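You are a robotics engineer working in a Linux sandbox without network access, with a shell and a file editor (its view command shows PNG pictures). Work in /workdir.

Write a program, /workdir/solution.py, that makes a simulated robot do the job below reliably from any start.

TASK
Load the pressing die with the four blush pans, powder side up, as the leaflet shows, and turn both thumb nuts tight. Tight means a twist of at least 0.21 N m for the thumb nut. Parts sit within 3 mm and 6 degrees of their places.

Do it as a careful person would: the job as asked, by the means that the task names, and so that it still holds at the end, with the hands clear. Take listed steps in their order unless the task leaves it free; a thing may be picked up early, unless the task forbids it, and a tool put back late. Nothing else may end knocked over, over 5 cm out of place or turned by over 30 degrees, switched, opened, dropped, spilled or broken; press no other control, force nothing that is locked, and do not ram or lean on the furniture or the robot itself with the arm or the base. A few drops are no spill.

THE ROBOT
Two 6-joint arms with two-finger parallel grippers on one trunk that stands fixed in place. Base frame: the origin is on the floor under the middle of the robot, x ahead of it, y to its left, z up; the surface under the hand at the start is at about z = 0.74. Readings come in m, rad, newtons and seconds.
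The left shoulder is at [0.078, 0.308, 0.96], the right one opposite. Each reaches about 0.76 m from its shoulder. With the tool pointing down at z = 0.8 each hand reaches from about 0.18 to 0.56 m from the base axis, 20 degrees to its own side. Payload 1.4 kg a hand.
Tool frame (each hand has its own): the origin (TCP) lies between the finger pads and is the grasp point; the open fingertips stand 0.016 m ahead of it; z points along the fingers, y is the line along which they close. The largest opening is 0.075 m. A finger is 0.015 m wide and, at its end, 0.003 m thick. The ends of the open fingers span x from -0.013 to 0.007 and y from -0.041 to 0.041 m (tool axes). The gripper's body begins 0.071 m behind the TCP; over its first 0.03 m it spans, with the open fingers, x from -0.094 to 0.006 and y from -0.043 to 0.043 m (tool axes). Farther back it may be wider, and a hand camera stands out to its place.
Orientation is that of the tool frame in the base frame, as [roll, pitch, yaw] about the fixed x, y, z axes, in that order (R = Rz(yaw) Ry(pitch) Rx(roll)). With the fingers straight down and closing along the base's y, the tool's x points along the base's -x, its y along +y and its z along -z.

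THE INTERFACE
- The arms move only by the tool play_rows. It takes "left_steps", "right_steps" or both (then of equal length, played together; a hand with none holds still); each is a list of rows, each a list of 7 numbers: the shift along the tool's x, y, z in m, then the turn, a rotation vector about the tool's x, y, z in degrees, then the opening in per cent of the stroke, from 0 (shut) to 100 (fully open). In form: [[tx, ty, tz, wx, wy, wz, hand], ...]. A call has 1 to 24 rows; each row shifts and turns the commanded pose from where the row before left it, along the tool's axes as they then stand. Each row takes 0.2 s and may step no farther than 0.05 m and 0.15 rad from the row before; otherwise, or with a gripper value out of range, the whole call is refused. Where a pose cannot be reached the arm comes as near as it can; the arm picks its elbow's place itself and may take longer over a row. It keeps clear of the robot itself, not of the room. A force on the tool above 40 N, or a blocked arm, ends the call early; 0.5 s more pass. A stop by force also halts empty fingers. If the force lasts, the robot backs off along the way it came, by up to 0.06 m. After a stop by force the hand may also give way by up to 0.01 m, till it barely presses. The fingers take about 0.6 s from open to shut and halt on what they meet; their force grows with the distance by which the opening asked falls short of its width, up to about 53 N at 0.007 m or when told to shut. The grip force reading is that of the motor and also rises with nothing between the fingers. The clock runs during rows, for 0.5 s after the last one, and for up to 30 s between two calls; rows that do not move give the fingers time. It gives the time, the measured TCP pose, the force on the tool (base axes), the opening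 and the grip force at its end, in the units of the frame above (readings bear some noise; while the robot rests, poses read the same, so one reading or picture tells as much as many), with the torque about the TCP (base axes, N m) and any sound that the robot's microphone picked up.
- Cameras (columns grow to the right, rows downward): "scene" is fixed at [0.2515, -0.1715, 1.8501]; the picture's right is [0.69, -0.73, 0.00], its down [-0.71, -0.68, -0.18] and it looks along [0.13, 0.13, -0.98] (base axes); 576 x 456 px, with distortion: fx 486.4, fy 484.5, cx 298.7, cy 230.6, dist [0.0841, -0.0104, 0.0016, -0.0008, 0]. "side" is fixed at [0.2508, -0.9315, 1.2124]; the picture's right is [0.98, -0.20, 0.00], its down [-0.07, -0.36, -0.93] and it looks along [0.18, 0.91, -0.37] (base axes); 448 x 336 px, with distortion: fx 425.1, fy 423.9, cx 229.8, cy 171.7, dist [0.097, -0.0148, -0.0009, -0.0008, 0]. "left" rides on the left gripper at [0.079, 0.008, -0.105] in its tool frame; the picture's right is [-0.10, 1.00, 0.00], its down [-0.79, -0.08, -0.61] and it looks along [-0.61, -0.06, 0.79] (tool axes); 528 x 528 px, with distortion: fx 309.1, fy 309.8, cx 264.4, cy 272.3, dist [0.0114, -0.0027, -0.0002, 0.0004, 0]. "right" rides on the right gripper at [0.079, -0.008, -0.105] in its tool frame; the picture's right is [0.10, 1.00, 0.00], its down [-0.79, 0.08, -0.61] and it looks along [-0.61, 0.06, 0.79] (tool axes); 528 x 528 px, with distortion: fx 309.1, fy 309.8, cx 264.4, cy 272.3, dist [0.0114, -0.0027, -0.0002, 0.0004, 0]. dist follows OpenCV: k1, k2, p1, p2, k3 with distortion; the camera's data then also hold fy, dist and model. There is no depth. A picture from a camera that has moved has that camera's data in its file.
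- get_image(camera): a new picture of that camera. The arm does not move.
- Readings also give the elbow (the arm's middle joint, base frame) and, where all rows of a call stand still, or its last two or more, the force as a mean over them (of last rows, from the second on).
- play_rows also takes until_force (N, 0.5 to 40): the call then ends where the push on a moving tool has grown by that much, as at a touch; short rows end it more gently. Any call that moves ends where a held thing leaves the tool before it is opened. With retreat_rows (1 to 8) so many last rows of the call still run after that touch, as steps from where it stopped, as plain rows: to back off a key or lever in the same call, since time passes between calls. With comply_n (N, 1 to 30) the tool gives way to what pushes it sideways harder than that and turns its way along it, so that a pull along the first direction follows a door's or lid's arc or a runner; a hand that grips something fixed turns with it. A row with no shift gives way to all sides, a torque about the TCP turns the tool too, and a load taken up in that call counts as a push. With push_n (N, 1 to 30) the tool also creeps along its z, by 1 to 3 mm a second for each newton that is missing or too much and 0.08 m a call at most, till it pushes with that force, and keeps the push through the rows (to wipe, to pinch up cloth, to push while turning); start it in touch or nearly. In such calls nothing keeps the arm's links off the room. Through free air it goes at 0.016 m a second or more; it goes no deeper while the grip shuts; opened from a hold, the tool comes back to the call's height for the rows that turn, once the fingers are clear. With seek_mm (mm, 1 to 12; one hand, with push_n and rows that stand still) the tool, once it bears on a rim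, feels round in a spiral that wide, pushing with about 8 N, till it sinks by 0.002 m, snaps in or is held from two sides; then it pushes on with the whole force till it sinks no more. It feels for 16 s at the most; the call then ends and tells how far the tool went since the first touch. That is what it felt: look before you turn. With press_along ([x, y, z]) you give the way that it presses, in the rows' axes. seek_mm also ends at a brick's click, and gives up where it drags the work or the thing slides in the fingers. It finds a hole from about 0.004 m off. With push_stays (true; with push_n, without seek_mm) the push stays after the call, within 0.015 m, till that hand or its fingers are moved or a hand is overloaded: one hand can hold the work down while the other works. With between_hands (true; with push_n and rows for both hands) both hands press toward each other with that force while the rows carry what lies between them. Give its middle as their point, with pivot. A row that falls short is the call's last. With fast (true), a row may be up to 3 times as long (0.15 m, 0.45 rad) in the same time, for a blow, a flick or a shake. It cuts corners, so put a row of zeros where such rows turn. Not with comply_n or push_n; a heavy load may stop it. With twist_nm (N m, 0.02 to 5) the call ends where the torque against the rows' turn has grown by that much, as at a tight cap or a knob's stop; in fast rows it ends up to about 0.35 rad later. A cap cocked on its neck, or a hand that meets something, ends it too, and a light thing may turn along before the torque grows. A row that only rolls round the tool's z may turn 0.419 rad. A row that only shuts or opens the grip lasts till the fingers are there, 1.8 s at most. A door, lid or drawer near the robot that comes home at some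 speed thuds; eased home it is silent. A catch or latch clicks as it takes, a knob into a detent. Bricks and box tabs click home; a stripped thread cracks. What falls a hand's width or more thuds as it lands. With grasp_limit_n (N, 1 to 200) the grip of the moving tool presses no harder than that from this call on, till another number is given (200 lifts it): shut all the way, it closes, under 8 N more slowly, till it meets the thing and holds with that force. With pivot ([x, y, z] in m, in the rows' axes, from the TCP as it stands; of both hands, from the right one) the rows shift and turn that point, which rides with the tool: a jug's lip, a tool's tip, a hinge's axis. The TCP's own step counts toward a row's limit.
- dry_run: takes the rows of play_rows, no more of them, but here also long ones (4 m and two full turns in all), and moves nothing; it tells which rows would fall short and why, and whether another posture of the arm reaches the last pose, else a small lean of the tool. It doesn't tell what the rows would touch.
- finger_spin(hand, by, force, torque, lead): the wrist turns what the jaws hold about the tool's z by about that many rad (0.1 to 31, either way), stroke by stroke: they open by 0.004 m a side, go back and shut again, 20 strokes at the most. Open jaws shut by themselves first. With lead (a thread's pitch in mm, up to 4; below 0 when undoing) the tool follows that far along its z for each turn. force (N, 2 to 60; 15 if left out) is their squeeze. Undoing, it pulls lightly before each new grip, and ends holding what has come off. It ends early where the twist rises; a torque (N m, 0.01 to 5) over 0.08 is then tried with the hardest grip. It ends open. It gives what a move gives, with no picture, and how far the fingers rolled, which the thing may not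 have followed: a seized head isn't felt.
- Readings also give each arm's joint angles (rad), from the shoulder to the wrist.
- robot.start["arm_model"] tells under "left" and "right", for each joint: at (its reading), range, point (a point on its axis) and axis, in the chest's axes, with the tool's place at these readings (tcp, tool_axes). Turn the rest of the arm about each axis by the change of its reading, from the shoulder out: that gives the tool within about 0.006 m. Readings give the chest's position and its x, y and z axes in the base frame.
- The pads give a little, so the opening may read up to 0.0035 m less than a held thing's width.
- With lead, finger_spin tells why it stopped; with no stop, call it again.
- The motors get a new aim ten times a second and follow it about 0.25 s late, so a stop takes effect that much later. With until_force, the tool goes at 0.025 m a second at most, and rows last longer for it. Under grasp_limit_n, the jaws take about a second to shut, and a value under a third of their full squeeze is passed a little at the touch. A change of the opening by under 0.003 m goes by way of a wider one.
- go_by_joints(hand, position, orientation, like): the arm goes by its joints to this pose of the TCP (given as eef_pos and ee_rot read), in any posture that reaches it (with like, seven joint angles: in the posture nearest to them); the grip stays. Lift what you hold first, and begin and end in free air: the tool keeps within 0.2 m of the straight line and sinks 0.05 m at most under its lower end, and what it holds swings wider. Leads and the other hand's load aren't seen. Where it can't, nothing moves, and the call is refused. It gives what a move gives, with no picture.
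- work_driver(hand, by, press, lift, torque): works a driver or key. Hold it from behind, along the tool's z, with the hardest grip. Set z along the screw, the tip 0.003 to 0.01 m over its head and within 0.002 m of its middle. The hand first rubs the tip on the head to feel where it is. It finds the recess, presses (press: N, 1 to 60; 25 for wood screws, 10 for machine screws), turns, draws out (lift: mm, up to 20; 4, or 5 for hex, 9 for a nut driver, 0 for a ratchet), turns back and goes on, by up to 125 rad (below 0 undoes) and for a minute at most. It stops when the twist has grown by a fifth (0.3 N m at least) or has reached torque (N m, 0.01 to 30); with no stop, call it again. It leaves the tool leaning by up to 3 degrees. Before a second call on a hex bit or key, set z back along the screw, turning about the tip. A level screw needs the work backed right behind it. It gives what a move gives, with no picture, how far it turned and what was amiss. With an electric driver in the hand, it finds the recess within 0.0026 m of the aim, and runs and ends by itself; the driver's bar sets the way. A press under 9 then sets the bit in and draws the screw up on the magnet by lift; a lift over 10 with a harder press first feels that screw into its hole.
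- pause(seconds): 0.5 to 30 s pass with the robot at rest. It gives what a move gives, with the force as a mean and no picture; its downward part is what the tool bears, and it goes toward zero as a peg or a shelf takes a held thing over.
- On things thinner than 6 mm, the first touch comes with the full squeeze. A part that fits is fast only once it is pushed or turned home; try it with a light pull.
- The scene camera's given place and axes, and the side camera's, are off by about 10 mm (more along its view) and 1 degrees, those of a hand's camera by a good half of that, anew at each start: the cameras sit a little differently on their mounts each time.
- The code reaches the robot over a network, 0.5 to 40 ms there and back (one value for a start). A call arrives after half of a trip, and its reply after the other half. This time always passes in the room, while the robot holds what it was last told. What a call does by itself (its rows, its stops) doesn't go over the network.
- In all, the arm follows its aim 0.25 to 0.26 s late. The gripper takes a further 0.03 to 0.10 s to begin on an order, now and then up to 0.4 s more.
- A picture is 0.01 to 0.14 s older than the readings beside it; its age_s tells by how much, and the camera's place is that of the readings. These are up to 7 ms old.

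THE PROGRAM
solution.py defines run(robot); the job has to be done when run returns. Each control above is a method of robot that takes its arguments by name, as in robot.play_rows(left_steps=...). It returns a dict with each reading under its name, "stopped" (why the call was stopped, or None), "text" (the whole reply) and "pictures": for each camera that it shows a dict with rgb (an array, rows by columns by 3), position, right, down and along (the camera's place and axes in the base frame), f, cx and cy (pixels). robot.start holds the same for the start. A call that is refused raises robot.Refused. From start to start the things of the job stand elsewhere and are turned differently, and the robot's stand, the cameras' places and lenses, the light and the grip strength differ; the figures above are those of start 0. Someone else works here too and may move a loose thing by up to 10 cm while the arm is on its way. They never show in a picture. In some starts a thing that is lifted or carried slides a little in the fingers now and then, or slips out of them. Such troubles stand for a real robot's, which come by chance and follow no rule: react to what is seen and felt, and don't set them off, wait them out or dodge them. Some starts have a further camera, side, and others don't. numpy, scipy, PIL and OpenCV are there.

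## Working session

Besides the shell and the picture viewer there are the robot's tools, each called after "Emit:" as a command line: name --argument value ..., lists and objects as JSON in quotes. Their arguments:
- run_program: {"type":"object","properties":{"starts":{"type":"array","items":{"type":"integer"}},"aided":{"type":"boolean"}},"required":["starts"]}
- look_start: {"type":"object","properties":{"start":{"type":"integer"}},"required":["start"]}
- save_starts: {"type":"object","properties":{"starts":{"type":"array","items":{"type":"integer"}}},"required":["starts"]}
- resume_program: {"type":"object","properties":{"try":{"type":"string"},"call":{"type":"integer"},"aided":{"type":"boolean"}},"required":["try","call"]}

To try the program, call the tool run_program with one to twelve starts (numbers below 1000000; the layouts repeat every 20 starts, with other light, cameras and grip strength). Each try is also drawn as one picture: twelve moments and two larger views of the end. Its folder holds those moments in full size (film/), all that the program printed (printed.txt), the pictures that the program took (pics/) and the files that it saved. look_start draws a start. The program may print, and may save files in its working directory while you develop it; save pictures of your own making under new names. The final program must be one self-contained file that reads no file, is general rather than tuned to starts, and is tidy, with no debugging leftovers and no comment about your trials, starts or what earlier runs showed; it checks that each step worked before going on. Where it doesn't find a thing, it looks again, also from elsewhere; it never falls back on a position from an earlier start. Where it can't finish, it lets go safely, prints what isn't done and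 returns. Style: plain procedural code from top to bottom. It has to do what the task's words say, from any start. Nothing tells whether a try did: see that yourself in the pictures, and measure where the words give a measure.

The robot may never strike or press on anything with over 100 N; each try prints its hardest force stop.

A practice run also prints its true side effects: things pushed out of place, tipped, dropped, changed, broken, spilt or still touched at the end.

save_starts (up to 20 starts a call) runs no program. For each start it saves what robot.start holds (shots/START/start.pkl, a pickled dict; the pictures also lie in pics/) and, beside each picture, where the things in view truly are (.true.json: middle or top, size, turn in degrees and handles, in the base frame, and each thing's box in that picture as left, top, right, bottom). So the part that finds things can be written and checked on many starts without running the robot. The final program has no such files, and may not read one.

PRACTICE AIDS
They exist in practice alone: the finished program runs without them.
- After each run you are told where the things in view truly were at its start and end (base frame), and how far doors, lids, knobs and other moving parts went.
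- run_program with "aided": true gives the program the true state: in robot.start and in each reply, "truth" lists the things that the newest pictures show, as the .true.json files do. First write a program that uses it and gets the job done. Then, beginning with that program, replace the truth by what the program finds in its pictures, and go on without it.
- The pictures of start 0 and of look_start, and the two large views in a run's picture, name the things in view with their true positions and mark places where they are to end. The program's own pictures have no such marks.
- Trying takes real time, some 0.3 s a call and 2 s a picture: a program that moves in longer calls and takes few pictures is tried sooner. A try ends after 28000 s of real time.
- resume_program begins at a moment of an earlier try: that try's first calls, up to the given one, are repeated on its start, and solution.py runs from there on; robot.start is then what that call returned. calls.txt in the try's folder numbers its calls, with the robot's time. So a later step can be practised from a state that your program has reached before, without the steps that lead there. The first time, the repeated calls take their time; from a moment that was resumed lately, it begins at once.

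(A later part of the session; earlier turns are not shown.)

```bash
cd /workdir && cat src/50_motion.py src/55_look.py src/60_grasp.py
```

```text
# ---------------------------------------------------------------- moving the arms

FRICTION_BAND = np.array([0.008, 0.012, 0.016, 0.016, 0.01, 0.01])


@functools.lru_cache(maxsize=None)
def gripper_points(gap):
    blocks = finger_blocks(gap)
    return np.vstack([skin(block, 0.004 if k % 5 < 2 else 0.012) for k, block in enumerate(blocks)]
                     + [skin(block, 0.01) for block in housing_blocks(gap)])


def room(world, points, without=(), floor=True):
    """Least distance of points from the things about, the leaflet behind the board, the robot's stand and (if floor) table and board."""
    behind = apply(inverse(place(world["board"])), points) - [0.163, 0, 0]
    least = min(np.maximum(0.35 * behind[:, 2] - behind[:, 0], np.abs(behind[:, 1]) - 0.215).min() if world["board"]["known"] else 1.0,
                np.maximum(points[:, 0] - 0.14, points[:, 2] - 0.9).min(), points[:, 2].min() - TABLE if floor else 1.0, 0.04)
    points = points[points[:, 2] < 0.93]
    for thing in lying_about(world, without):
        if floor or thing["kind"] != "board":
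            local = apply(inverse(place(thing)), points)
            local = local[(np.abs(local[:, :2]) < HALF[thing["kind"]][:2] + max(least, 0)).all(1)]
            if len(local):
                least = min(least, *(outside(solid, local).min() for solid in SHAPES[thing["kind"]]))
    return least


def between_arms(world, hand, points):
    """Least distance of points from the other arm."""
    other = world[HANDS[hand == "left"]]
    cloud = np.vstack([skin(block, 0.025) for block in arm_blocks(other, other["q"], other["gap"])])
    if other["load"] is not None:
        cloud = np.vstack([cloud, apply(place(other["load"]), SURFACE[other["load"]["kind"]])])
    return cKDTree(cloud).query(points, distance_upper_bound=0.1)[0].min()


def play(world, hand, path, hold=0, **options):
    """Lead an arm's aim through joint readings; gives why it was stopped, or None."""
    arm = world[hand]
    poses = [arm["aim"]]
    for T in [forward(hand, q)[0] for q in path]:
        distance, angle = apart(poses[-1], T)
        count = int(max(distance / 0.048, angle / 0.145)) + 1
        poses += [blend(poses[-1], T, (k + 1) / count) for k in range(count)]
    poses += poses[-1:] * hold
    for first in range(0, len(poses) - 1, 24):
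        part = poses[first:first + 25]
        steps = [twist_of(inverse(A) @ B) for A, B in zip(part, part[1:])]
        rows = [[*map(float, step[:3]), *map(float, step[3:] / DEG), arm["opening"]] for step in steps]
        reply = world["robot"].play_rows(**{hand + "_steps": rows}, **options)
        take_readings(world, reply)
        arm["aim"] = part[-1]
        if reply["stopped"]:
            print("stopped", reply["stopped"][:100])  #dbg
            line = [blend(A, B, s) for A, B in zip(part, part[1:]) for s in np.linspace(0, 1, 12)]
            arm["aim"] = min(line, key=lambda T: apart(T, arm["read"])[0]) if "row's line" in reply["stopped"] else arm["read"]
            return reply["stopped"]
    return None


def aimed_joints(arm):
    return joints_for(arm["hand"], arm["aim"])[0]


def glide(world, hand, T, step=0.008, hold=0, **options):
    """Move the tool in a straight line to the true pose T."""
    arm = world[hand]
    A = true_links(arm, aimed_joints(arm))[0]
    distance, angle = apart(A, T)
    count = int(max(distance, angle / 6) / step) + 1
    return play(world, hand, [readings_for(arm, blend(A, T, (k + 1) / count))[0] for k in range(count)], hold, **options)


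def correct(world, hand, T, share=1.0, step=0.002, **options):
    """Move the aim by what the tool lacks to the true pose T, so that the joints' friction is made up for."""
    arm = world[hand]
    change = share * (readings_for(arm, T)[0] - arm["q"])
    count = int(share * apart(arm["T"], T)[0] / step) + 2
    return play(world, hand, [aimed_joints(arm) + change * (k + 1) / count for k in range(count)], **options)


def settle(world, hand, T, within=0.0007, tries=5):
    for _ in range(tries):
        if apart(world[hand]["T"], T)[0] < within or apart(world[hand]["aim"], world[hand]["read"])[0] > 0.007:
            break
        correct(world, hand, T, 0.8)


def swing_path(hand, stops, pace):
    """Joint readings along the stops, starting and ending gently."""
    stops = np.array(stops)
    dense = np.vstack([stops[:1]] + [np.linspace(a, b, 13)[1:] for a, b in zip(stops, stops[1:])])
    poses = [forward(hand, q)[0] for q in dense]
    length = np.cumsum([0] + [max(np.array(apart(A, B)) / [1, 3]) + 1e-9 for A, B in zip(poses, poses[1:])])
    count = int(length[-1] / pace) + 3
    speed = np.minimum(np.minimum(np.arange(count), np.arange(count)[::-1]) + 0.7, 2.7)
    return np.column_stack([np.interp(length[-1] * np.cumsum(speed) / speed.sum(), length, joint) for joint in dense.T])


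def raised(arm, T, z):
    """Joint readings for a pose lifted to this height, drawn toward the shoulder as far as the reach needs."""
    inward = unit((arm_root(arm["hand"]) - T[:3, 3]) * [1, 1, 0])
    for back in np.arange(0, 0.2, 0.005):
        q, spare = readings_for(arm, shifted(T, UP * max(z - T[2, 3], 0) + back * inward))
        if spare > 0:
            return q
    return np.clip(readings_for(arm, shifted(T, UP * max(z - T[2, 3], 0)))[0], JOINT_LOW + [0.05, 0.05, 0.55, 0.05, 0.05, 0.05], JOINT_HIGH - 0.05)


def travel(world, hand, T):
    """Take the tool to the true pose T by the lowest way that is clear; False if there is none, or the arm was stopped."""
    arm = world[hand]
    load, start, goal = arm["load"], aimed_joints(arm), raised(arm, T, 0)
    points = gripper_points(round(max(arm["gap"], arm["opening"] * STROKE / 100), 3))[::2]
    if load is not None:
        points = np.vstack([points, apply(load["T"], SURFACE[load["kind"]][::2])])
    ends = [true_links(arm, q)[0] for q in (arm["q"], goal)]
    at_ends = [room(world, apply(E, points)) for E in ends]
    for z in (0, 0.8, 0.82, 0.85, 0.88, 0.91, 0.95, 1.0):
        stops = [start, raised(arm, ends[0], z), raised(arm, ends[1], z), goal]
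        poses = [true_links(arm, q)[0] for q in swing_path(hand, stops, 0.012)]
        needed = [min(0.016, *(free - 0.002 + 0.15 * apart(E, P)[0] for free, E in zip(at_ends, ends))) for P in poses]
        if all(room(world, apply(P, points)) > need for P, need in zip(poses, needed)):
            path = swing_path(hand, stops, 0.04 if load is None else 0.025)
            swept = [skin(block, 0.04) for q in path[::2] for block in arm_blocks(arm, q, arm["gap"])[-7:]]
            if between_arms(world, hand, np.vstack(swept + [apply(P, points[::20]) for P in poses])) > 0.02:
                stopped = play(world, hand, path, hold=2)
                if not stopped:
                    arm["aim"] = forward(hand, arm["q"] + np.clip(aimed_joints(arm) - arm["q"], -FRICTION_BAND, FRICTION_BAND))[0]
                return not stopped
    print("no way", hand, T[:3, 3], at_ends)  #dbg
    return False


def set_opening(world, hand, gap):
    world[hand]["opening"] = float(np.clip(100 * gap / STROKE, 0, 100))


def open_to(world, hand, gap, **options):
    set_opening(world, hand, gap)
    play(world, hand, [], hold=4, **options)


def park(world, hand):
    """Swing an arm out to its side, clear of the other one and of the scene camera's view."""
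    T = pose([0.2, 0.54 * SIDE[hand], 1.0], tool_axes(50 * DEG * SIDE[hand], 0))
    return apart(world[hand]["T"], T)[0] < 0.04 or travel(world, hand, T)


# ---------------------------------------------------------------- looking

# Tool poses from which a hand's camera overlooks its side of the table: x, y, z, heading, lean, opening.
OUTLOOKS = [(0.44, 0.16, 0.94, -10, 12, 0.075), (0.48, 0.3, 0.92, -35, 20, 0.04), (0.53, 0.22, 0.91, 0, 28, 0.015),
            (0.44, 0.02, 0.91, 25, 22, 0.075), (0.3, 0.14, 0.94, -10, 0, 0.015)]


def outlook(hand, k):
    x, y, z, heading, lean, gap = OUTLOOKS[k]
    return pose([x, y * SIDE[hand], z], tool_axes(heading * DEG * SIDE[hand], lean * DEG)), gap


def doubt(world, shot, body):
    """By how many pixels a body may lie off its expected place in the picture."""
    G = relative_sensitivity(world, [body], shot["camera"])
    M = inverse(place(shot["camera"])) @ place(body)
    points = apply(inverse(M), corners((-0.1, 0.1), (-0.1, 0.05), [0.22])) if body["kind"] == "board" else SURFACE[body["kind"]][::20]
    rates = pixel_rates(shot["lens"], M, points)
    return np.median(np.sqrt(np.einsum("mij,jk,mik->m", rates, G @ world["P"] @ G.T, rates)))


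def look(world, name, without=()):
    """Take a picture, and learn from the board, the die and the plates in it where its camera is."""
    shot = new_shot(world, name, world["robot"].get_image(camera=name)["pictures"][name])
    if name in HANDS:
        arm = world[name]
        loosen(world, arm, [0.0002] * 3 + [0.001] * 3)
        if not arm["known"]:
            shot["robot"][:] = 9.0
            arm["known"] = lock_on(world, shot, [arm]) and measure(world, shot, [arm], enough=0.8)
            mask_robot(world, shot)
        elif arm["load"] is None:
            measure(world, shot, [arm], enough=0.7)
    if not world["board"]["known"]:
        shot["placed"] = find_board(world, shot)
        return shot
    marks = [thing for thing in lying_about(world, without) if thing["kind"] in ("board", "die", *PLATES)]
    dd = doubt(world, shot, world["board"])  #dbg
    shot["placed"] = (doubt(world, shot, world["board"]) < 4.5 or lock_on(world, shot, marks)) and measure(world, shot, marks, (7, 4, 2.5))
    if shot["placed"]:
        learn_grey(world, shot)
    print("look", name, "doubt %.1f" % dd, [(b["kind"][:3], None if b.get("match") is None else round(float(b["match"]), 2)) for b in marks + ([arm] if name in HANDS else [])])  #dbg
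    return shot


def sharpness(world, shot, thing):
    """Pixels per metre with which the picture shows a thing; 0 if much of it is hidden."""
    T = place(thing)
    seen = in_sight(world, shot, apply(T, own_edges(shot, thing["kind"], T)[:, :3]), [thing, world["board"]])
    return shot["lens"][0] / np.linalg.norm(T[:3, 3] - place(shot["camera"])[:3, 3]) if seen.mean() > 0.85 else 0.0


def spun_toward(T, way):
    """The pose turned about its own z, so that its x points as near as it can along this way."""
    local = way @ T[:3, :3]
    return T @ pose(R=turn(UP * np.arctan2(local[1], local[0])))


def review(world, shot, thing):
    """Recognise a thing anew where it is thought to lie; it counts as missing if it isn't there."""
    before = place(thing)
    score, T = recognise(world, shot, thing, before[:3, 3], np.arctan2(before[1, 0], before[0, 0]))
    print("review", thing["kind"], round(score, 2), None if T is None else ((T[:3, 3] * 1000).round(1), T[:3, 2].round(2)))  #dbg
    thing["known"] = score > 0.85 and score > score_needed(world, thing["kind"], T) - 0.1
    if thing["known"]:
        adopt(world, shot, thing, spun_toward(T, before[:3, 0]) if thing["kind"] in SMALL_PARTS else T, score)
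    return thing["known"]


def take_stock(world, shot):
    """Note what a picture shows of the loose things."""
    if shot["placed"]:
        for thing in lying_about(world):
            if thing["kind"] in SMALL_PARTS and thing["parent"] is None and sharpness(world, shot, thing) > 1.3 * thing["sharpness"]:
                review(world, shot, thing)
        find_missing(world, shot, [*PLATES, "tray", *SMALL_PARTS])


def survey(world, hand):
    """Look over the table from several sides; that also shows how this arm and its camera err."""
    for k in range(len(OUTLOOKS)):
        T, gap = outlook(hand, k)
        set_opening(world, hand, gap)
        if travel(world, hand, T):
            take_stock(world, look(world, hand))


def viewpoint(world, hand, point, heading, distance=0.19, lean=25 * DEG):
    """A free tool pose from which the hand's camera sees a point, from as near this heading as can be; None if there is none."""
    arm, options = world[hand], []
    for more, tilt, farther in itertools.product(np.arange(-120, 121, 15) * DEG, np.arange(-20, 21, 10) * DEG, (0, 0.03, 0.07, 0.12)):
        R = tool_axes(heading + more, lean + tilt)
        T = pose(point - R @ apply(world["cameras"][hand]["T"], (distance + farther) * unit([0, -0.42, 1])), R)
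        if readings_for(arm, T)[1] > 0.003:
            options.append((abs(more) + 2 * abs(tilt) + 15 * farther, T))
    for _, T in sorted(options, key=lambda option: option[0]):
        body = np.vstack([skin(block, 0.03) for block in arm_blocks(arm, readings_for(arm, T)[0], arm["gap"])])
        if grip_room(world, T, arm["gap"], ()) > 0.015 and between_arms(world, hand, body) > 0.03:
            return T
    return None


def look_at(world, hand, point, heading, **view):
    T = viewpoint(world, hand, point, heading, **view)
    return look(world, hand) if T is not None and travel(world, hand, T) else None


# ---------------------------------------------------------------- choosing grasps
# A grasp is a dict: "G" is the tool's pose in the thing's own axes, "width" what lies between the pads.

PAD = np.array([-0.0015, 0.0, 0.011])
TIP_CORNERS = np.array([[0.0051, 0.0, 0.0166], [-0.006, 0.0, 0.0166]])
# How far down a part the fingertips reach, from its middle.
TIP_LEVEL = {"blush pan": -0.002, "brass punch": -0.001, "thrust collar": -0.0028, "thumb nut": -0.005}


def pad_at(point, R):
    return pose(np.array(point) - R @ PAD, R)


def round_grasp(kind, heading, lean, short=0.0):
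    """Across a round part, this much short of its middle."""
    R = tool_axes(heading, lean)
    end = np.sign(np.cos(lean)) * (abs(np.cos(lean)) > 0.45)
    height = end * (TIP_LEVEL[kind] - np.min(end * (TIP_CORNERS - PAD) @ R[2]))
    return pad_at([-short * np.cos(heading), -short * np.sin(heading), height], R)


def grasps_of(thing):
    kind, T = thing["kind"], place(thing)
    half, grasps = HALF[kind], []
    if kind in SMALL_PARTS:
        spin = inverse(T) @ spun_toward(T, np.array([0.02, 0.0, -1.0]))
        for lean in range(-180, 180, 6):
            for heading in range(0, 360, 15):
                grasps += [{"G": spin @ round_grasp(kind, heading * DEG, lean * DEG, short), "width": 2 * half[0],
                            "cost": min(abs(lean - 24) / 40, 0.8) + 600 * short, "like": (lean, short)} for short in (0.0, 0.004, 0.007)]
            if kind != "blush pan" and abs(T[2, 2]) < 0.3:
                grasps += [{"G": spin @ pad_at([0, 0, 0], tool_axes(lean * DEG, 0, side * np.pi / 2)), "width": 2 * half[2], "cost": 1.5,
                            "like": side} for side in (1, -1)]
    else:
        pocket = max(r for _, _, r in SHAPES[kind][0]["holes"])
        for lean, heading in itertools.product(range(0, 50, 6), (0, 180)):
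            if pocket > 0.01 and WEB:
                R = tool_axes(heading * DEG, lean * DEG)
                height = max(-half[2], -0.003) + 0.0003 - np.min((TIP_CORNERS - PAD) @ R[2])
                grasps += [{"G": pad_at([0, y, height], R), "width": 0.042 - 2 * pocket + 0.002, "cost": abs(lean - 21) / 30 + 20 * abs(y)}
                           for y in (-0.042, 0.0, 0.042)]
            for y, bank, z in itertools.product(np.arange(-4, 5) * 0.019, (-27, -21, -15, -8, 0, 8, 15, 21, 27), (0.001, 0.0035)):
                grasps.append({"G": pad_at([0, y, z], tool_axes((heading + 90) * DEG, lean * DEG, bank * DEG)),
                               "width": 2 * (half[0] * np.cos(bank * DEG) + half[2] * abs(np.sin(bank * DEG))),
                               "cost": 2 + abs(lean - 21) / 30 + 25 * abs(y) + abs(bank) / 25 + 100 * z})
    return [grasp for grasp in grasps if T[2, :3] @ grasp["G"][:3, 2] < -0.5]


def hover(T, share=1.0):
    return shifted(T, share * (0.025 * UP - 0.022 * T[:3, 2]))


def grip_room(world, T, gap, without):
    """How much room the open gripper has at a pose; its housing has to keep a wider berth than its fingers."""
    points = gripper_points(round(gap, 3))
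    tips = points[:, 2] > -0.02
    return min(room(world, apply(T, points[tips]), without), room(world, apply(T, points[~tips]), without) - 0.007)


def strain(arm, poses):
    """Cost of how near these poses come to the end of the arm's range; None if one lies beyond it."""
    least = 1.0
    for T in poses:
        q, spare = readings_for(arm, T)
        least = min(least, spare)
        if least < 0:
            return None
    return 0.008 / (0.004 + least) + 0.15 * abs(q[5])


def turns_of(kind):
    return [pose(R=turn(UP * yaw)) for yaw in np.arange(0, 360, 10 if kind in SMALL_PARTS else 180) * DEG]


def way_in(world, hand, thing, G, width, seat):
    """Cost and pose of the thing for the best way to put it on its seat as it is held; None if there is none."""
    drop = POST_TOP + BOARD_TOP + 0.015 - seat[2, 3] if SHAPES[thing["kind"]][0]["holes"] else 0.025
    ways = []
    for spin in turns_of(thing["kind"]) if G[2, 2] < -0.6 and -0.76 < G[2, 0] < 0.1 else ():
        cost = strain(world[hand], [shifted(seat @ spin @ G, UP * drop), seat @ spin @ G])
        if cost is not None:
            ways.append((cost, seat @ spin))
    beneath = [other for other in world["things"] if other is thing or other["kind"] == "die" or other["parent"] is world["die"] and other["kind"] in PLATES]
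    best = None
    for cost, T in sorted(ways, key=lambda way: way[0]):
        if best is None or cost < best[0]:
            free = grip_room(world, T @ G, width + 0.004, beneath)
            if free > -0.001 and grip_room(world, shifted(T @ G, 0.004 * UP), width + 0.004, [thing]) > 0:
                cost += 250 * max(0.005 - free, 0)
                best = (cost, T) if best is None or cost < best[0] else best
    return best


def open_places(world, thing):
    """Level, empty places where a thing can be put down to be gripped anew."""
    size = HALF[thing["kind"]][0]
    found = []
    for x, y in itertools.product(np.arange(0.3, 0.58, 0.02), np.arange(-0.36, 0.42, 0.02)):
        around = np.array([x, y]) + corners((-1, 0, 1), (-1, 0, 1), [0])[:, :2] * (size + 0.025)
        ground = ground_height(world, around, [thing])
        if np.ptp(ground) < 0.002 and ground[0] < BOARD_TOP + 0.003:
            free = room(world, np.column_stack([around, ground + 0.005]), [thing], floor=False)
            found.append((abs(x - 0.42) + 0.5 * abs(abs(y) - 0.17) - 4 * free + (free < 0.005), np.array([x, y, ground[0]])))
    places = []
    for _, point in sorted(found, key=lambda entry: entry[0]):
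        if all(np.linalg.norm(point - other) > 0.07 for other in places):
            places.append(point)
    return places[:7]


def way_down(world, hand, thing, G, width, places):
    """Cost and pose of the thing for the best way to put it down, upright if that can be; None if there is none."""
    kind, arm = thing["kind"], world[hand]
    facing = inverse(spun_toward(pose(), np.cross(G[:3, 1], UP) + 1e-3 * G[:3, 2]))
    attitudes = [(0, 0, 2)]
    if kind in SMALL_PARTS:
        attitudes += [(0, side * tilt, 2 + tilt / 12) for tilt in (10, 20) for side in (1, -1)]
        attitudes += [(0, 90, 7), (0, -90, 7), (90, 0, 7), (-90, 0, 7)] * (kind != "blush pan") + [(0, 180, 9)]
    for roll, pitch, price in attitudes:
        R = turn(np.array([roll, pitch, 0]) * DEG) @ facing[:3, :3]
        if R[2] @ G[:3, 2] > -0.55:
            continue
        ways = []
        for (rank, point), yaw in itertools.product(enumerate(places), np.arange(0, 360, 30) * DEG):
            out = point - arm_root(hand)
            T = pose(point - UP * (SURFACE[kind] @ R[2]).min(), turn(UP * (yaw + np.arctan2(out[1], out[0]))) @ R)
            cost = strain(arm, [T @ G, hover(T @ G)]) if np.hypot(*out[:2]) < 0.53 else None
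            if cost is not None:
                ways.append((price + cost + 0.1 * rank + (price == 7) * (1 + unit(out[:2]) @ T[:2, 2]), T))
        for cost, T in sorted(ways, key=lambda way: way[0])[:12]:
            if grip_room(world, T @ G, width + 0.012, [thing]) > 0.0005 and room(world, apply(T, SURFACE[kind]), [thing], False) > 0.008:
                return cost, at_rest(world, thing, T)
    return None


def plan_grasp(world, thing, seat, hands=HANDS):
    """The cheapest grasp that either puts the thing on its seat, or brings it to where it can be gripped better."""
    T, options, known, places = place(thing), [], {}, None
    for grasp, hand in itertools.product(grasps_of(thing), hands):
        cost = strain(world[hand], [T @ grasp["G"], hover(T @ grasp["G"])]) if joints_for(hand, T @ grasp["G"])[1] > -0.03 else None
        if cost is not None:
            tried = sum(h == hand and apart(T @ grasp["G"], P)[0] < 0.01 and apart(T @ grasp["G"], P)[1] < 0.3 for h, P in world["failed grasps"])
            options.append((grasp["cost"] + cost + 2 * abs((T @ grasp["G"])[2, 1]) + 2 * tried + 0.5 * (hand != world["working"]), hand, grasp))
    best = (np.inf, None)
    for cost, hand, grasp in sorted(options, key=lambda option: option[0]):
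        like = (hand, grasp.get("like", id(grasp)))
        if cost + known.get(like, 0.2) >= best[0]:
            continue
        P, gap = T @ grasp["G"], grasp["width"] + 0.013
        if grip_room(world, P, gap, [thing]) < -0.0005 or grip_room(world, hover(P, 0.5), gap, [thing]) < 0.002:
            continue
        cost += 300 * max(0.007 - room(world, apply(P, gripper_points(round(gap, 3))), [thing], False), 0)
        if like not in known:
            way = None if thing["kind"] in SMALL_PARTS and np.hypot(*apply(grasp["G"], PAD)[:2]) > 0.002 else way_in(world, hand, thing, grasp["G"], grasp["width"], seat)
            if way is None:
                places = open_places(world, thing) if places is None else places
                way = way_down(world, hand, thing, grasp["G"], grasp["width"], places)
            known[like] = np.inf if way is None else way[0]
        if cost + known[like] < best[0]:
            best = (cost + known[like], dict(grasp, hand=hand, gap=gap, cost=cost + known[like]))
    return best[1]
```

```bash
cd /workdir && cat src/65_handle.py src/70_insert.py exp/dbg.py exp/e7.py exp/log.py out.sh show.py dev.py
```

```text
# ---------------------------------------------------------------- picking up and letting go

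SQUEEZE = {"blush pan": 30.0}


def other_hand(hand):
    return HANDS[hand == "left"]


def work_with(world, hand):
    world["working"] = hand
    return park(world, other_hand(hand))


def holding(world, hand):
    arm = world[hand]
    return arm["load"] is not None and arm["gap"] > 0.6 * arm["width"]


def lose(world, hand):
    """The hand's load is gone, nobody knows where."""
    arm = world[hand]
    print("The", arm["load"]["kind"], "slipped from the fingers.")
    attach(world, arm["load"], None)
    arm["load"]["known"], arm["load"] = False, None


def pick_up(world, thing, seat):
    """Grip a thing and lift it a little; gives the hand that holds it, or None."""
    grasp = plan_grasp(world, thing, seat)
    for _ in range(4):
        if grasp is None:
            return None
        hand, before = grasp["hand"], place(thing)
        print("pick", thing["kind"], hand, before[:3, 3].round(3), hl(before @ grasp["G"]), "cost %.1f" % grasp["cost"])  #dbg
        work_with(world, hand)
        set_opening(world, hand, max(grasp["gap"], 0.045) if thing["kind"] in SMALL_PARTS else grasp["gap"])
        if not travel(world, hand, hover(before @ grasp["G"])):
            world["failed grasps"].append((hand, before @ grasp["G"]))
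            return None
        if not review(world, look(world, hand, [thing]), thing):
            return None
        if apart(before, place(thing))[0] < 0.003 and apart(before, place(thing))[1] < 0.06:
            break
        grasp = plan_grasp(world, thing, seat)
    if grasp is None or grasp["hand"] != hand or apart(world[hand]["T"], hover(place(thing) @ grasp["G"]))[1] > 0.3:
        return None
    arm = world[hand]
    set_opening(world, hand, grasp["gap"])
    glide(world, hand, hover(place(thing) @ grasp["G"], 0.4), hold=1)
    shot = look(world, hand, [thing])
    if not measure(world, shot, [thing], (5, 3), 0.45):
        review(world, shot, thing)
        return None
    T = place(thing) @ grasp["G"]
    glide(world, hand, hover(T, 0.06), 0.005)
    settle(world, hand, T)
    open_to(world, hand, 0.0, grasp_limit_n=SQUEEZE.get(thing["kind"], 200.0))
    print("gripped gap %.1f of %.1f" % (arm["gap"] * 1000, grasp["width"] * 1000), "off", ((arm["T"] - T)[:3, 3] * 1000).round(1), arm["force"], world["reply"][hand + "_gripper_force"])  #dbg
    if not -0.006 < arm["gap"] - grasp["width"] < 0.004:
        world["failed grasps"].append((hand, T))
        open_to(world, hand, grasp["gap"])
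        glide(world, hand, hover(T))
        review(world, look(world, hand, [thing]), thing)
        return None
    attach(world, thing, arm)
    thing["T"] = shifted(thing["T"], [0, -apply(thing["T"] @ grasp["G"], PAD)[1], 0])
    arm.update(load=thing, width=grasp["width"])
    glide(world, hand, shifted(T, 0.012 * UP), 0.004)
    glide(world, hand, hover(T), hold=1)
    return hand if see_load(world, hand) else None


def see_load(world, hand, slip=1.0):
    """Measure how the load lies in the fingers, where it may have slid; False if it is gone."""
    load = world[hand]["load"]
    if not holding(world, hand):
        lose(world, hand)
        return False
    before = load["T"]  #dbg
    shot = look(world, hand)
    loosen(world, load, slip * np.array([0.001] * 3 + [0.03] * 3))
    if slip < 0.5 and measure(world, shot, [load], enough=0.5):
        print(" load %.2f" % load["match"], (twist_of(inverse(before) @ load["T"]) * 1000).round(1))  #dbg
        return True
    for _ in range(3):
        if lock_on(world, shot, [load], 100) and measure(world, shot, [load], enough=0.45):
            break
        loosen(world, load, [0.003] * 3 + [0.15] * 3)
    print(" load", _, load["match"], (twist_of(inverse(before) @ load["T"]) * 1000).round(1), "gap %.1f" % (world[hand]["gap"] * 1000))  #dbg
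    return True


def let_go(world, hand, more=0.012):
    arm = world[hand]
    thing = arm["load"]
    attach(world, thing, None)
    arm["load"] = None
    open_to(world, hand, arm["gap"] + more, grasp_limit_n=200.0)


# ---------------------------------------------------------------- seating a part
# A seat is a dict: the kind of part, its pose "T" in the die's axes, and the "thing" that sits there, if any.
# "entry" is how far above the seat the part meets the rim that guides it, "release" how far above it the fingers open.

STACK = [("nest plate", (0.0,), 0.025, 0.0677, 0.0005), ("blush pan", POCKETS, 0.027, 0.006, 0.003),
         ("guide plate", (0.0,), 0.035, 0.0617, 0.0), ("brass punch", POCKETS, 0.045, 0.01, 0.0005),
         ("pressure bar", (0.0,), 0.064, 0.0317, 0.0), ("thrust collar", POSTS, 0.075, 0.0197, 0.0005),
         ("thumb nut", POSTS, 0.0885, 0.0097, 0.0)]


def new_seats():
    return [{"kind": kind, "T": pose([0, y, z]), "entry": entry, "release": release, "thing": None}
            for kind, ys, z, entry, release in STACK for y in ys[::-1]]


def seat_pose(world, seat):
    return place(world["die"]) @ seat["T"]


def tool_over(world, hand, seat, lift):
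    """The tool pose that holds the load this far above its seat."""
    return shifted(seat_pose(world, seat), lift * UP) @ inverse(world[hand]["load"]["T"])


def off_seat(world, thing, seat):
    """How far a thing lies from its seat, in the die's axes, and its tilt."""
    T = inverse(place(world["die"])) @ place(thing)
    return T[:3, 3] - seat["T"][:3, 3], np.arccos(np.clip(T[2, 2], -1, 1))


def pressing(arm):
    """How far the tool's aim lies below it."""
    return arm["read"][2, 3] - arm["aim"][2, 3]


def feel_down(world, hand, seat, lift, step, aside=(0, 0, 0)):
    """Lower the load step by step to this height above its seat; False if it comes to bear on something before."""
    arm = world[hand]
    for _ in range(30):
        height = off_seat(world, arm["load"], seat)[0][2]
        if height < lift + 0.0006 or pressing(arm) > 0.0032 or not holding(world, hand):
            break
        T = shifted(tool_over(world, hand, seat, max(height - step, lift - 0.0005)), aside)
        lag = np.clip(aimed_joints(arm) - arm["q"], -FRICTION_BAND, FRICTION_BAND) * (step > 0.003) + (aimed_joints(arm) - arm["q"]) * (step <= 0.003)
        if play(world, hand, np.linspace(aimed_joints(arm), readings_for(arm, T)[0] + lag, 4)[1:]):
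            break
    print(" down", mm(off_seat(world, arm["load"], seat)[0]), "lag", mm((arm["read"] - arm["aim"])[:3, 3]), arm["force"])  #dbg
    return off_seat(world, arm["load"], seat)[0][2] < lift + 0.0006


def wiggle(world, hand, radius, yaw):
    """Rub the load in small circles, and to and fro about the upright, as it bears on a rim."""
    arm = world[hand]
    A, path = arm["aim"], []
    for k in range(1, 24):
        size = min(k / 18, (23 - k) / 4, 1)
        T = pose(A[:3, 3] + size * radius * np.array([np.cos(k), np.sin(k), 0]), turn(UP * size * yaw * np.sin(0.62 * k)) @ A[:3, :3])
        path.append(joints_for(hand, T)[0])
    play(world, hand, path)
    print(" wiggled", mm(off_seat(world, arm["load"], world["seat"])[0]), "lag", mm((arm["read"] - arm["aim"])[:3, 3]), arm["force"])  #dbg


def enter(world, hand, seat):
    """Get the load past the rim that guides it."""
    arm, entry = world[hand], seat["entry"]
    inside = entry - (0.005 if seat["kind"] in PLATES else 0.0025 if seat["kind"] == "blush pan" else 0.005)
    for attempt in range(7):
        glide(world, hand, tool_over(world, hand, seat, entry + 0.004), 0.003, hold=1)
        if not see_load(world, hand, 0.3):
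            return False
        aside = world["random"].normal(size=3) * [1, 1, 0] * 0.0002 * attempt
        settle(world, hand, shifted(tool_over(world, hand, seat, entry + 0.003), aside), 0.001, 2)
        for radius in (0.002, 0.0035, None):
            if feel_down(world, hand, seat, inside, 0.0015, aside):
                return True
            if radius and holding(world, hand):
                wiggle(world, hand, radius, 7 * radius * (seat["kind"] in PLATES))
    return False


def withdraw(world, hand):
    T = world[hand]["T"]
    glide(world, hand, shifted(T, 0.012 * UP), 0.004)
    glide(world, hand, hover(T), hold=1)


def check_seat(world, shot, thing, seat):
    """Whether the picture shows the thing properly on its seat."""
    set_body(world, thing, seat_pose(world, seat), [0.001, 0.001, 0.002, 0.05, 0.05, 0.01], world["die"])
    seen = lock_on(world, shot, [thing], 60) and measure(world, shot, [thing], enough=0.4)
    offset, tilt = off_seat(world, thing, seat)
    print("seated?", thing["kind"], seen, thing.get("match"), mm(offset), "tilt %.1f" % (tilt / DEG))  #dbg
    return seen and np.abs(offset).max() < 0.002 and tilt < 4 * DEG


def insert(world, hand, seat):
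    """Put the hand's load on its seat."""
    arm = world[hand]
    thing = arm["load"]
    world["seat"] = seat  #dbg
    if not travel(world, hand, tool_over(world, hand, seat, seat["entry"] + 0.014)) or not see_load(world, hand):
        return False
    if not enter(world, hand, seat):
        return False
    for _ in range(3):
        if feel_down(world, hand, seat, seat["release"] + 0.005, 0.006) and feel_down(world, hand, seat, seat["release"], 0.002):
            break
        if off_seat(world, thing, seat)[0][2] < seat["release"] + 0.002:
            break
        wiggle(world, hand, 0.002, 0.01 * (seat["kind"] in PLATES))
    if seat["kind"] in PLATES: look(world, hand)  #dbg
    let_go(world, hand, 0.008)
    withdraw(world, hand)
    return check_seat(world, look(world, hand, [thing]), thing, seat)


def put_down(world, hand):
    """Put the load down in a free place, to be gripped anew."""
    arm = world[hand]
    thing = arm["load"]
    way = way_down(world, hand, thing, inverse(thing["T"]), arm["width"], open_places(world, thing))
    if way is None or not travel(world, hand, hover(way[1] @ inverse(thing["T"]))) or not see_load(world, hand):
        return
    T = at_rest(world, thing, way[1]) @ inverse(thing["T"])
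    print("put down", way[1][:3, 3], way[1][:3, 2], hl(T))  #dbg
    glide(world, hand, shifted(T, 0.004 * UP), 0.005)
    settle(world, hand, shifted(T, 0.0005 * UP), 0.001, 2)
    let_go(world, hand)
    withdraw(world, hand)
    review(world, look(world, hand, [thing]), thing)


def fill(world, seat):
    """Fetch a part of the seat's kind and seat it."""
    for _ in range(5):
        loose = [thing for thing in lying_about(world) if thing["kind"] == seat["kind"] and thing["parent"] is None]
        if not loose:
            for hand in HANDS:
                park(world, hand)
            take_stock(world, look(world, "scene"))
            continue
        thing = min(loose, key=lambda thing: np.linalg.norm(place(thing)[:3, 3] - seat_pose(world, seat)[:3, 3]))
        hand = pick_up(world, thing, seat_pose(world, seat))
        if hand is None:
            continue
        way = way_in(world, hand, thing, inverse(thing["T"]), world[hand]["width"], seat_pose(world, seat))
        if way is None:
            put_down(world, hand)
        else:
            seat["T"] = inverse(place(world["die"])) @ way[1]
            if insert(world, hand, seat):
                seat["thing"] = thing
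                return True
        if world[hand]["load"] is not None or thing["parent"] is not None:
            return False
    return False


np.set_printoptions(precision=4,suppress=True,linewidth=200)
WEB=1
def hl(T):
    y=T[:3,1];hd=np.arctan2(-y[0],y[1]);R=turn([-np.arcsin(y[2]),0,0])@turn(-UP*hd)@T[:3,:3];return 'h%d l%d b%d'%(round(hd/DEG),round(np.arctan2(R[0,2],-R[2,2])/DEG),round(np.arcsin(y[2])/DEG))
def mm(v): return (np.asarray(v)*1000).round(1)
def run(robot):
    w=new_world(robot)
    for h in HANDS: park(w,h)
    take_stock(w,look(w,'scene'))
    for h in HANDS[::-1]: work_with(w,h);survey(w,h)
    w['seats']=new_seats()
    for seat in w['seats'][:-2]:
        if not fill(w,seat): print('FAILED',seat['kind']);return
    print('done')

import pickle, traceback, os, time
class Logged:
    def __init__(s, r):
        s._r = r; s.start = r.start; s.Refused = r.Refused; s.log = [('start', {}, s._slim(r.start))]; s.snaps = {}
    def _slim(s, rep):
        out = dict(rep)
        out['pictures'] = {c: {k: (cv2.imencode('.png', v)[1] if k == 'rgb' else v) for k, v in p.items()} for c, p in (rep.get('pictures') or {}).items()}
        return out
    def snap(s):
        if _W and s.log[-1][0] == 'get_image': s.snaps[len(s.log) - 1] = pickle.dumps(dict(_W[0], robot=None))
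    def __getattr__(s, n):
        f = getattr(s._r, n)
        def g(**k):
            s.snap(); rep = f(**k); s.log.append((n, k, s._slim(rep)))
            for l in rep['text'].split('\n'):
                if 'sound' in l or 'heard' in l: print('SOUND', l)
            return rep
        return g
_LOG = [None]; _W = []
_run = run; _print = print; _TXT = []; _new_world = new_world
def new_world(robot):
    _W.append(_new_world(robot)); return _W[0]
def print(*a, **k):
    _TXT.append('[%d] ' % (len(_LOG[0].log) - 1) + ' '.join(' '.join(str(x) for x in a).split()).replace('[ ', '['))
def run(robot):
    r = Logged(robot); _LOG[0] = r
    try:
        _run(r)
    except Exception:
        _TXT.append(traceback.format_exc())
    finally:
        r.snap(); open('out.txt', 'w').write('\n'.join(_TXT) + '\n'); _print('\n'.join(_TXT[-1:])[-300:], 'cpu %d' % time.process_time())
        pickle.dump((r.log, r.snaps), open('log.pkl', 'wb'))
#!/bin/bash
# out.sh run [from] [to]
awk -v a=${2:-24} -v b=${3:-99999} '{n=substr($1,2)+0; if((n>=a&&n<=b)||$1!~/^\[/)print}' /workdir/runs/$1/out.txt | grep -v "${4:-\] look}" | sed 's/array//g; s/\(\.[0-9][0-9][0-9]\)[0-9]*/\1/g; s/, / /g'
# show.py run mode idx... ; mode: f full, t top half, c centre crop x2, z centre x4; add r for raw
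exec(open('/workdir/dev.py').read())
run,mode=sys.argv[1:3];ims=[]
for a in sys.argv[3:]:
    i,*at=map(int,a.split(','));w,sh=moment(run,i);sc=4 if 'z' in mode else 2 if 'c' in mode else 1
    im=overlay(w,sh,sc,mask=False) if 'r' not in mode else cv2.resize(sh['rgb'].astype('u1'),None,fx=sc,fy=sc,interpolation=cv2.INTER_CUBIC)
    if sc>1:
        u,v=np.array(at)*sc if at else (project(sh['lens'],apply(inverse(sh['camera']['T']),[.005,0,.018]))*sc).astype(int);im=im[max(v-180,0):v+180,max(u-220,0):u+220]
    elif 't' in mode and sh['name']!='scene': im=im[:350]
    if sh['name']!='scene': im=im[::-1,::-1]
    im=np.ascontiguousarray(im);cv2.putText(im,str(i),(3,14),0,.5,(0,255,255));ims.append(im)
save('a',grid(ims,min(3,len(ims))))
import time,glob,pickle,sys,os,json
from scipy.optimize import least_squares
for _f in sorted(glob.glob('/workdir/src/*.py')): exec(compile(open(_f).read(),_f,'exec'))
np.set_printoptions(precision=4,suppress=True,linewidth=200)
def load_log(run):
    return pickle.load(open(f'/workdir/runs/{run}/log.pkl','rb'))
def shots_of(run):
    log,notes=load_log(run);out=[];last=None
    for i,(n,k,rep) in enumerate(log):
        if 'clock' in rep: last=rep
        for c,p in rep['pictures'].items():
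            p=dict(p);p['rgb']=cv2.imdecode(p['rgb'],1);out.append(dict(i=i,cam=c,pic=p,rep=last,truth=rep.get('truth')))
    return out
def start_of(i): return pickle.load(open(f'/workdir/shots/{i}/start.pkl','rb'))
def truth_of(i):
    th={}
    for f in glob.glob(f'/workdir/shots/{i}/pics/*.true.json'):
        for t in json.load(open(f))['things']: th[(t['name'],tuple(t['centre']))]=t
    return list(th.values())
def save(n,rgb,sc=1):
    if sc!=1: rgb=cv2.resize(rgb,None,fx=sc,fy=sc,interpolation=cv2.INTER_CUBIC if sc>1 else cv2.INTER_AREA)
    cv2.imwrite(f'/workdir/tmp/{n}.png',np.ascontiguousarray(rgb[...,::-1]) if rgb.ndim==3 else rgb)
def grid(ims,cols):
    H=max(i.shape[0] for i in ims);W=max(i.shape[1] for i in ims)
    M=np.zeros(((len(ims)+cols-1)//cols*H,cols*W,3),np.uint8)
    for k,i in enumerate(ims): M[k//cols*H:k//cols*H+i.shape[0],k%cols*W:k%cols*W+i.shape[1]]=i
    return M
def rd(rep,h): return pose(rep[h+'_eef_pos'],Rotation.from_euler('xyz',rep[h+'_ee_rot']).as_matrix())

class Fake:
    def __init__(s,st): s.start=st
def overlay(world,shot,sc=2,things=None,mask=True):
    im=cv2.resize(shot['rgb'].astype('u1'),None,fx=sc,fy=sc,interpolation=cv2.INTER_CUBIC);C=place(shot['camera'])
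    if mask:
        cs,_=cv2.findContours(cv2.resize((shot['robot']<8).astype('u1'),None,fx=sc,fy=sc),cv2.RETR_LIST,cv2.CHAIN_APPROX_SIMPLE);cv2.drawContours(im,cs,-1,(255,0,255),1)
    for b in things or world['things']+([world[shot['name']]] if shot['name'] in HANDS else []):
        if not b['known'] and b['kind']!='arm': continue
        rows=visible_edges(world,shot,b,place(b))
        col={'blush pan':(0,0,255),'thumb nut':(255,255,0),'thrust collar':(255,0,0)}.get(b['kind'],(0,255,0))
        for u in project(shot['lens'],apply(inverse(C)@place(b),rows[:,:3])): cv2.circle(im,tuple(np.round(((u+.5)*sc-.5)*16).astype(int)),8,col,-1,cv2.LINE_AA,4)
    return im
Y0={0:-.06,4:-.06,6:-.01,8:-.01,11:-.01,17:-.01,2:.09,9:.09,10:.09,16:.09,5:.14,15:.14}
def to_truth(world,i): return pose([.55,Y0.get(i%20,.04),.752])@inverse(place(world['board']))
def compare(world,i,tr=None,lim=.006):
    A=to_truth(world,i);tr=tr or truth_of(i);out=[]
    for b in world['things'][2:]:
        c=[t for t in tr if t['name']==b['kind']]
        if not b['known']: out.append('MISSING '+b['kind']);continue
        if not c: continue
        T=A@place(b);t=min(c,key=lambda t:np.linalg.norm(t['centre']-T[:3,3]));e=T[:3,3]-t['centre'];tilt=np.arccos(np.clip(T[2,2],-1,1))/DEG
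        if np.linalg.norm(e)>lim or abs(tilt-t.get('tilt',0))>10: out.append('%s %s err %s tilt %d/%d'%(b['kind'],t['centre'],(e*1000).round(1),tilt,t.get('tilt',0)))
    return out
exec(open('/workdir/exp/dbg.py').read())
_LOGS={}
def moment(run,i):
    if run not in _LOGS: _LOGS[run]=load_log(run)
    log,snaps=_LOGS[run]
    while i not in snaps: i-=1
    w=pickle.loads(snaps[i]);(c,p),=log[i][2]['pictures'].items();p=dict(p,rgb=cv2.imdecode(p['rgb'],1));return w,new_shot(w,c,p)
```

```bash
cd /workdir; ./out.sh 010_start10 | tail -50
```

```text
[24] review thrust collar 1.62 (([329.  214.1 745.1]) ([-0. -0. 1.]))
[24] pick nest plate left [0.55 0.35 0.763] h90 l24 b0 cost 0.8
[26] review nest plate 1.17 (([549.4 350.1 763.2]) ([0. -0. 1.]))
[31] gripped gap 8.9 of 11.4 off [-0.3 -0.4 0.5] [-0.16 -0.4 1.78] 53.0
[34] load 0 0.577 [-0.4 0.5 0.8 -2.4 -5.5 -2.9] gap 8.9
[37] load 0 0.641 [0.1 -0.5 -0.1 1.8 -3.9 2.5] gap 8.9
[39] load 0.63 [0.1 0.1 -0. -0.5 -0.4 -0.5]
[48] down [-0. 0.3 62. ] lag [0.4 0.9 0.9] [0.3 0.4 -0.6]
[58] down [0.5 0.6 5.7] lag [0.4 1.1 1.8] [1.3 0. -0.3]
[62] down [-0.1 -0. 0.8] lag [0.1 0.8 3.4] [-0.3 0.1 5.1]
[67] seated? nest plate True 0.704 [-0.4 -0.4 0.3] tilt 0.2
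[67] pick blush pan left [0.314 0.026 0.745] h-43 l18 b0 cost 0.6
[69] review blush pan 1.41 (([315.2 25.4 744.5]) ([0. -0. 1.]))
[76] gripped gap 30.7 of 32.0 off [0.1 0.3 0.1] [0.12 -0.22 0.55] 26.5
[79] load 0 0.767 [0.8 -0.9 -0.1 -8.6 -2.2 2.3] gap 30.7
[81] load 2 0.767 [-0. 0. 0. 0.4 0.3 -0.2] gap 30.7
[83] load 1.00 [2.1 -2.9 -2.9 -2.3 -19.5 0.2]
[88] down [-0.7 0.7 3. ] lag [-0.3 0.6 0.5] [1. -0.6 1.1]
[88] down [-0.7 0.7 3. ] lag [-0.3 0.6 0.5] [1. -0.6 1.1]
[88] down [-0.7 0.7 3. ] lag [-0.3 0.6 0.5] [1. -0.6 1.1]
[92] seated? blush pan True 0.745 [-0.5 -1. 0.7] tilt 4.5
[92] FAILED blush pan
```

```bash
cd /workdir && export OMP_NUM_THREADS=1 && python3 show.py 010_start10 c 79 81 83 92
```

```text
(no output)
```

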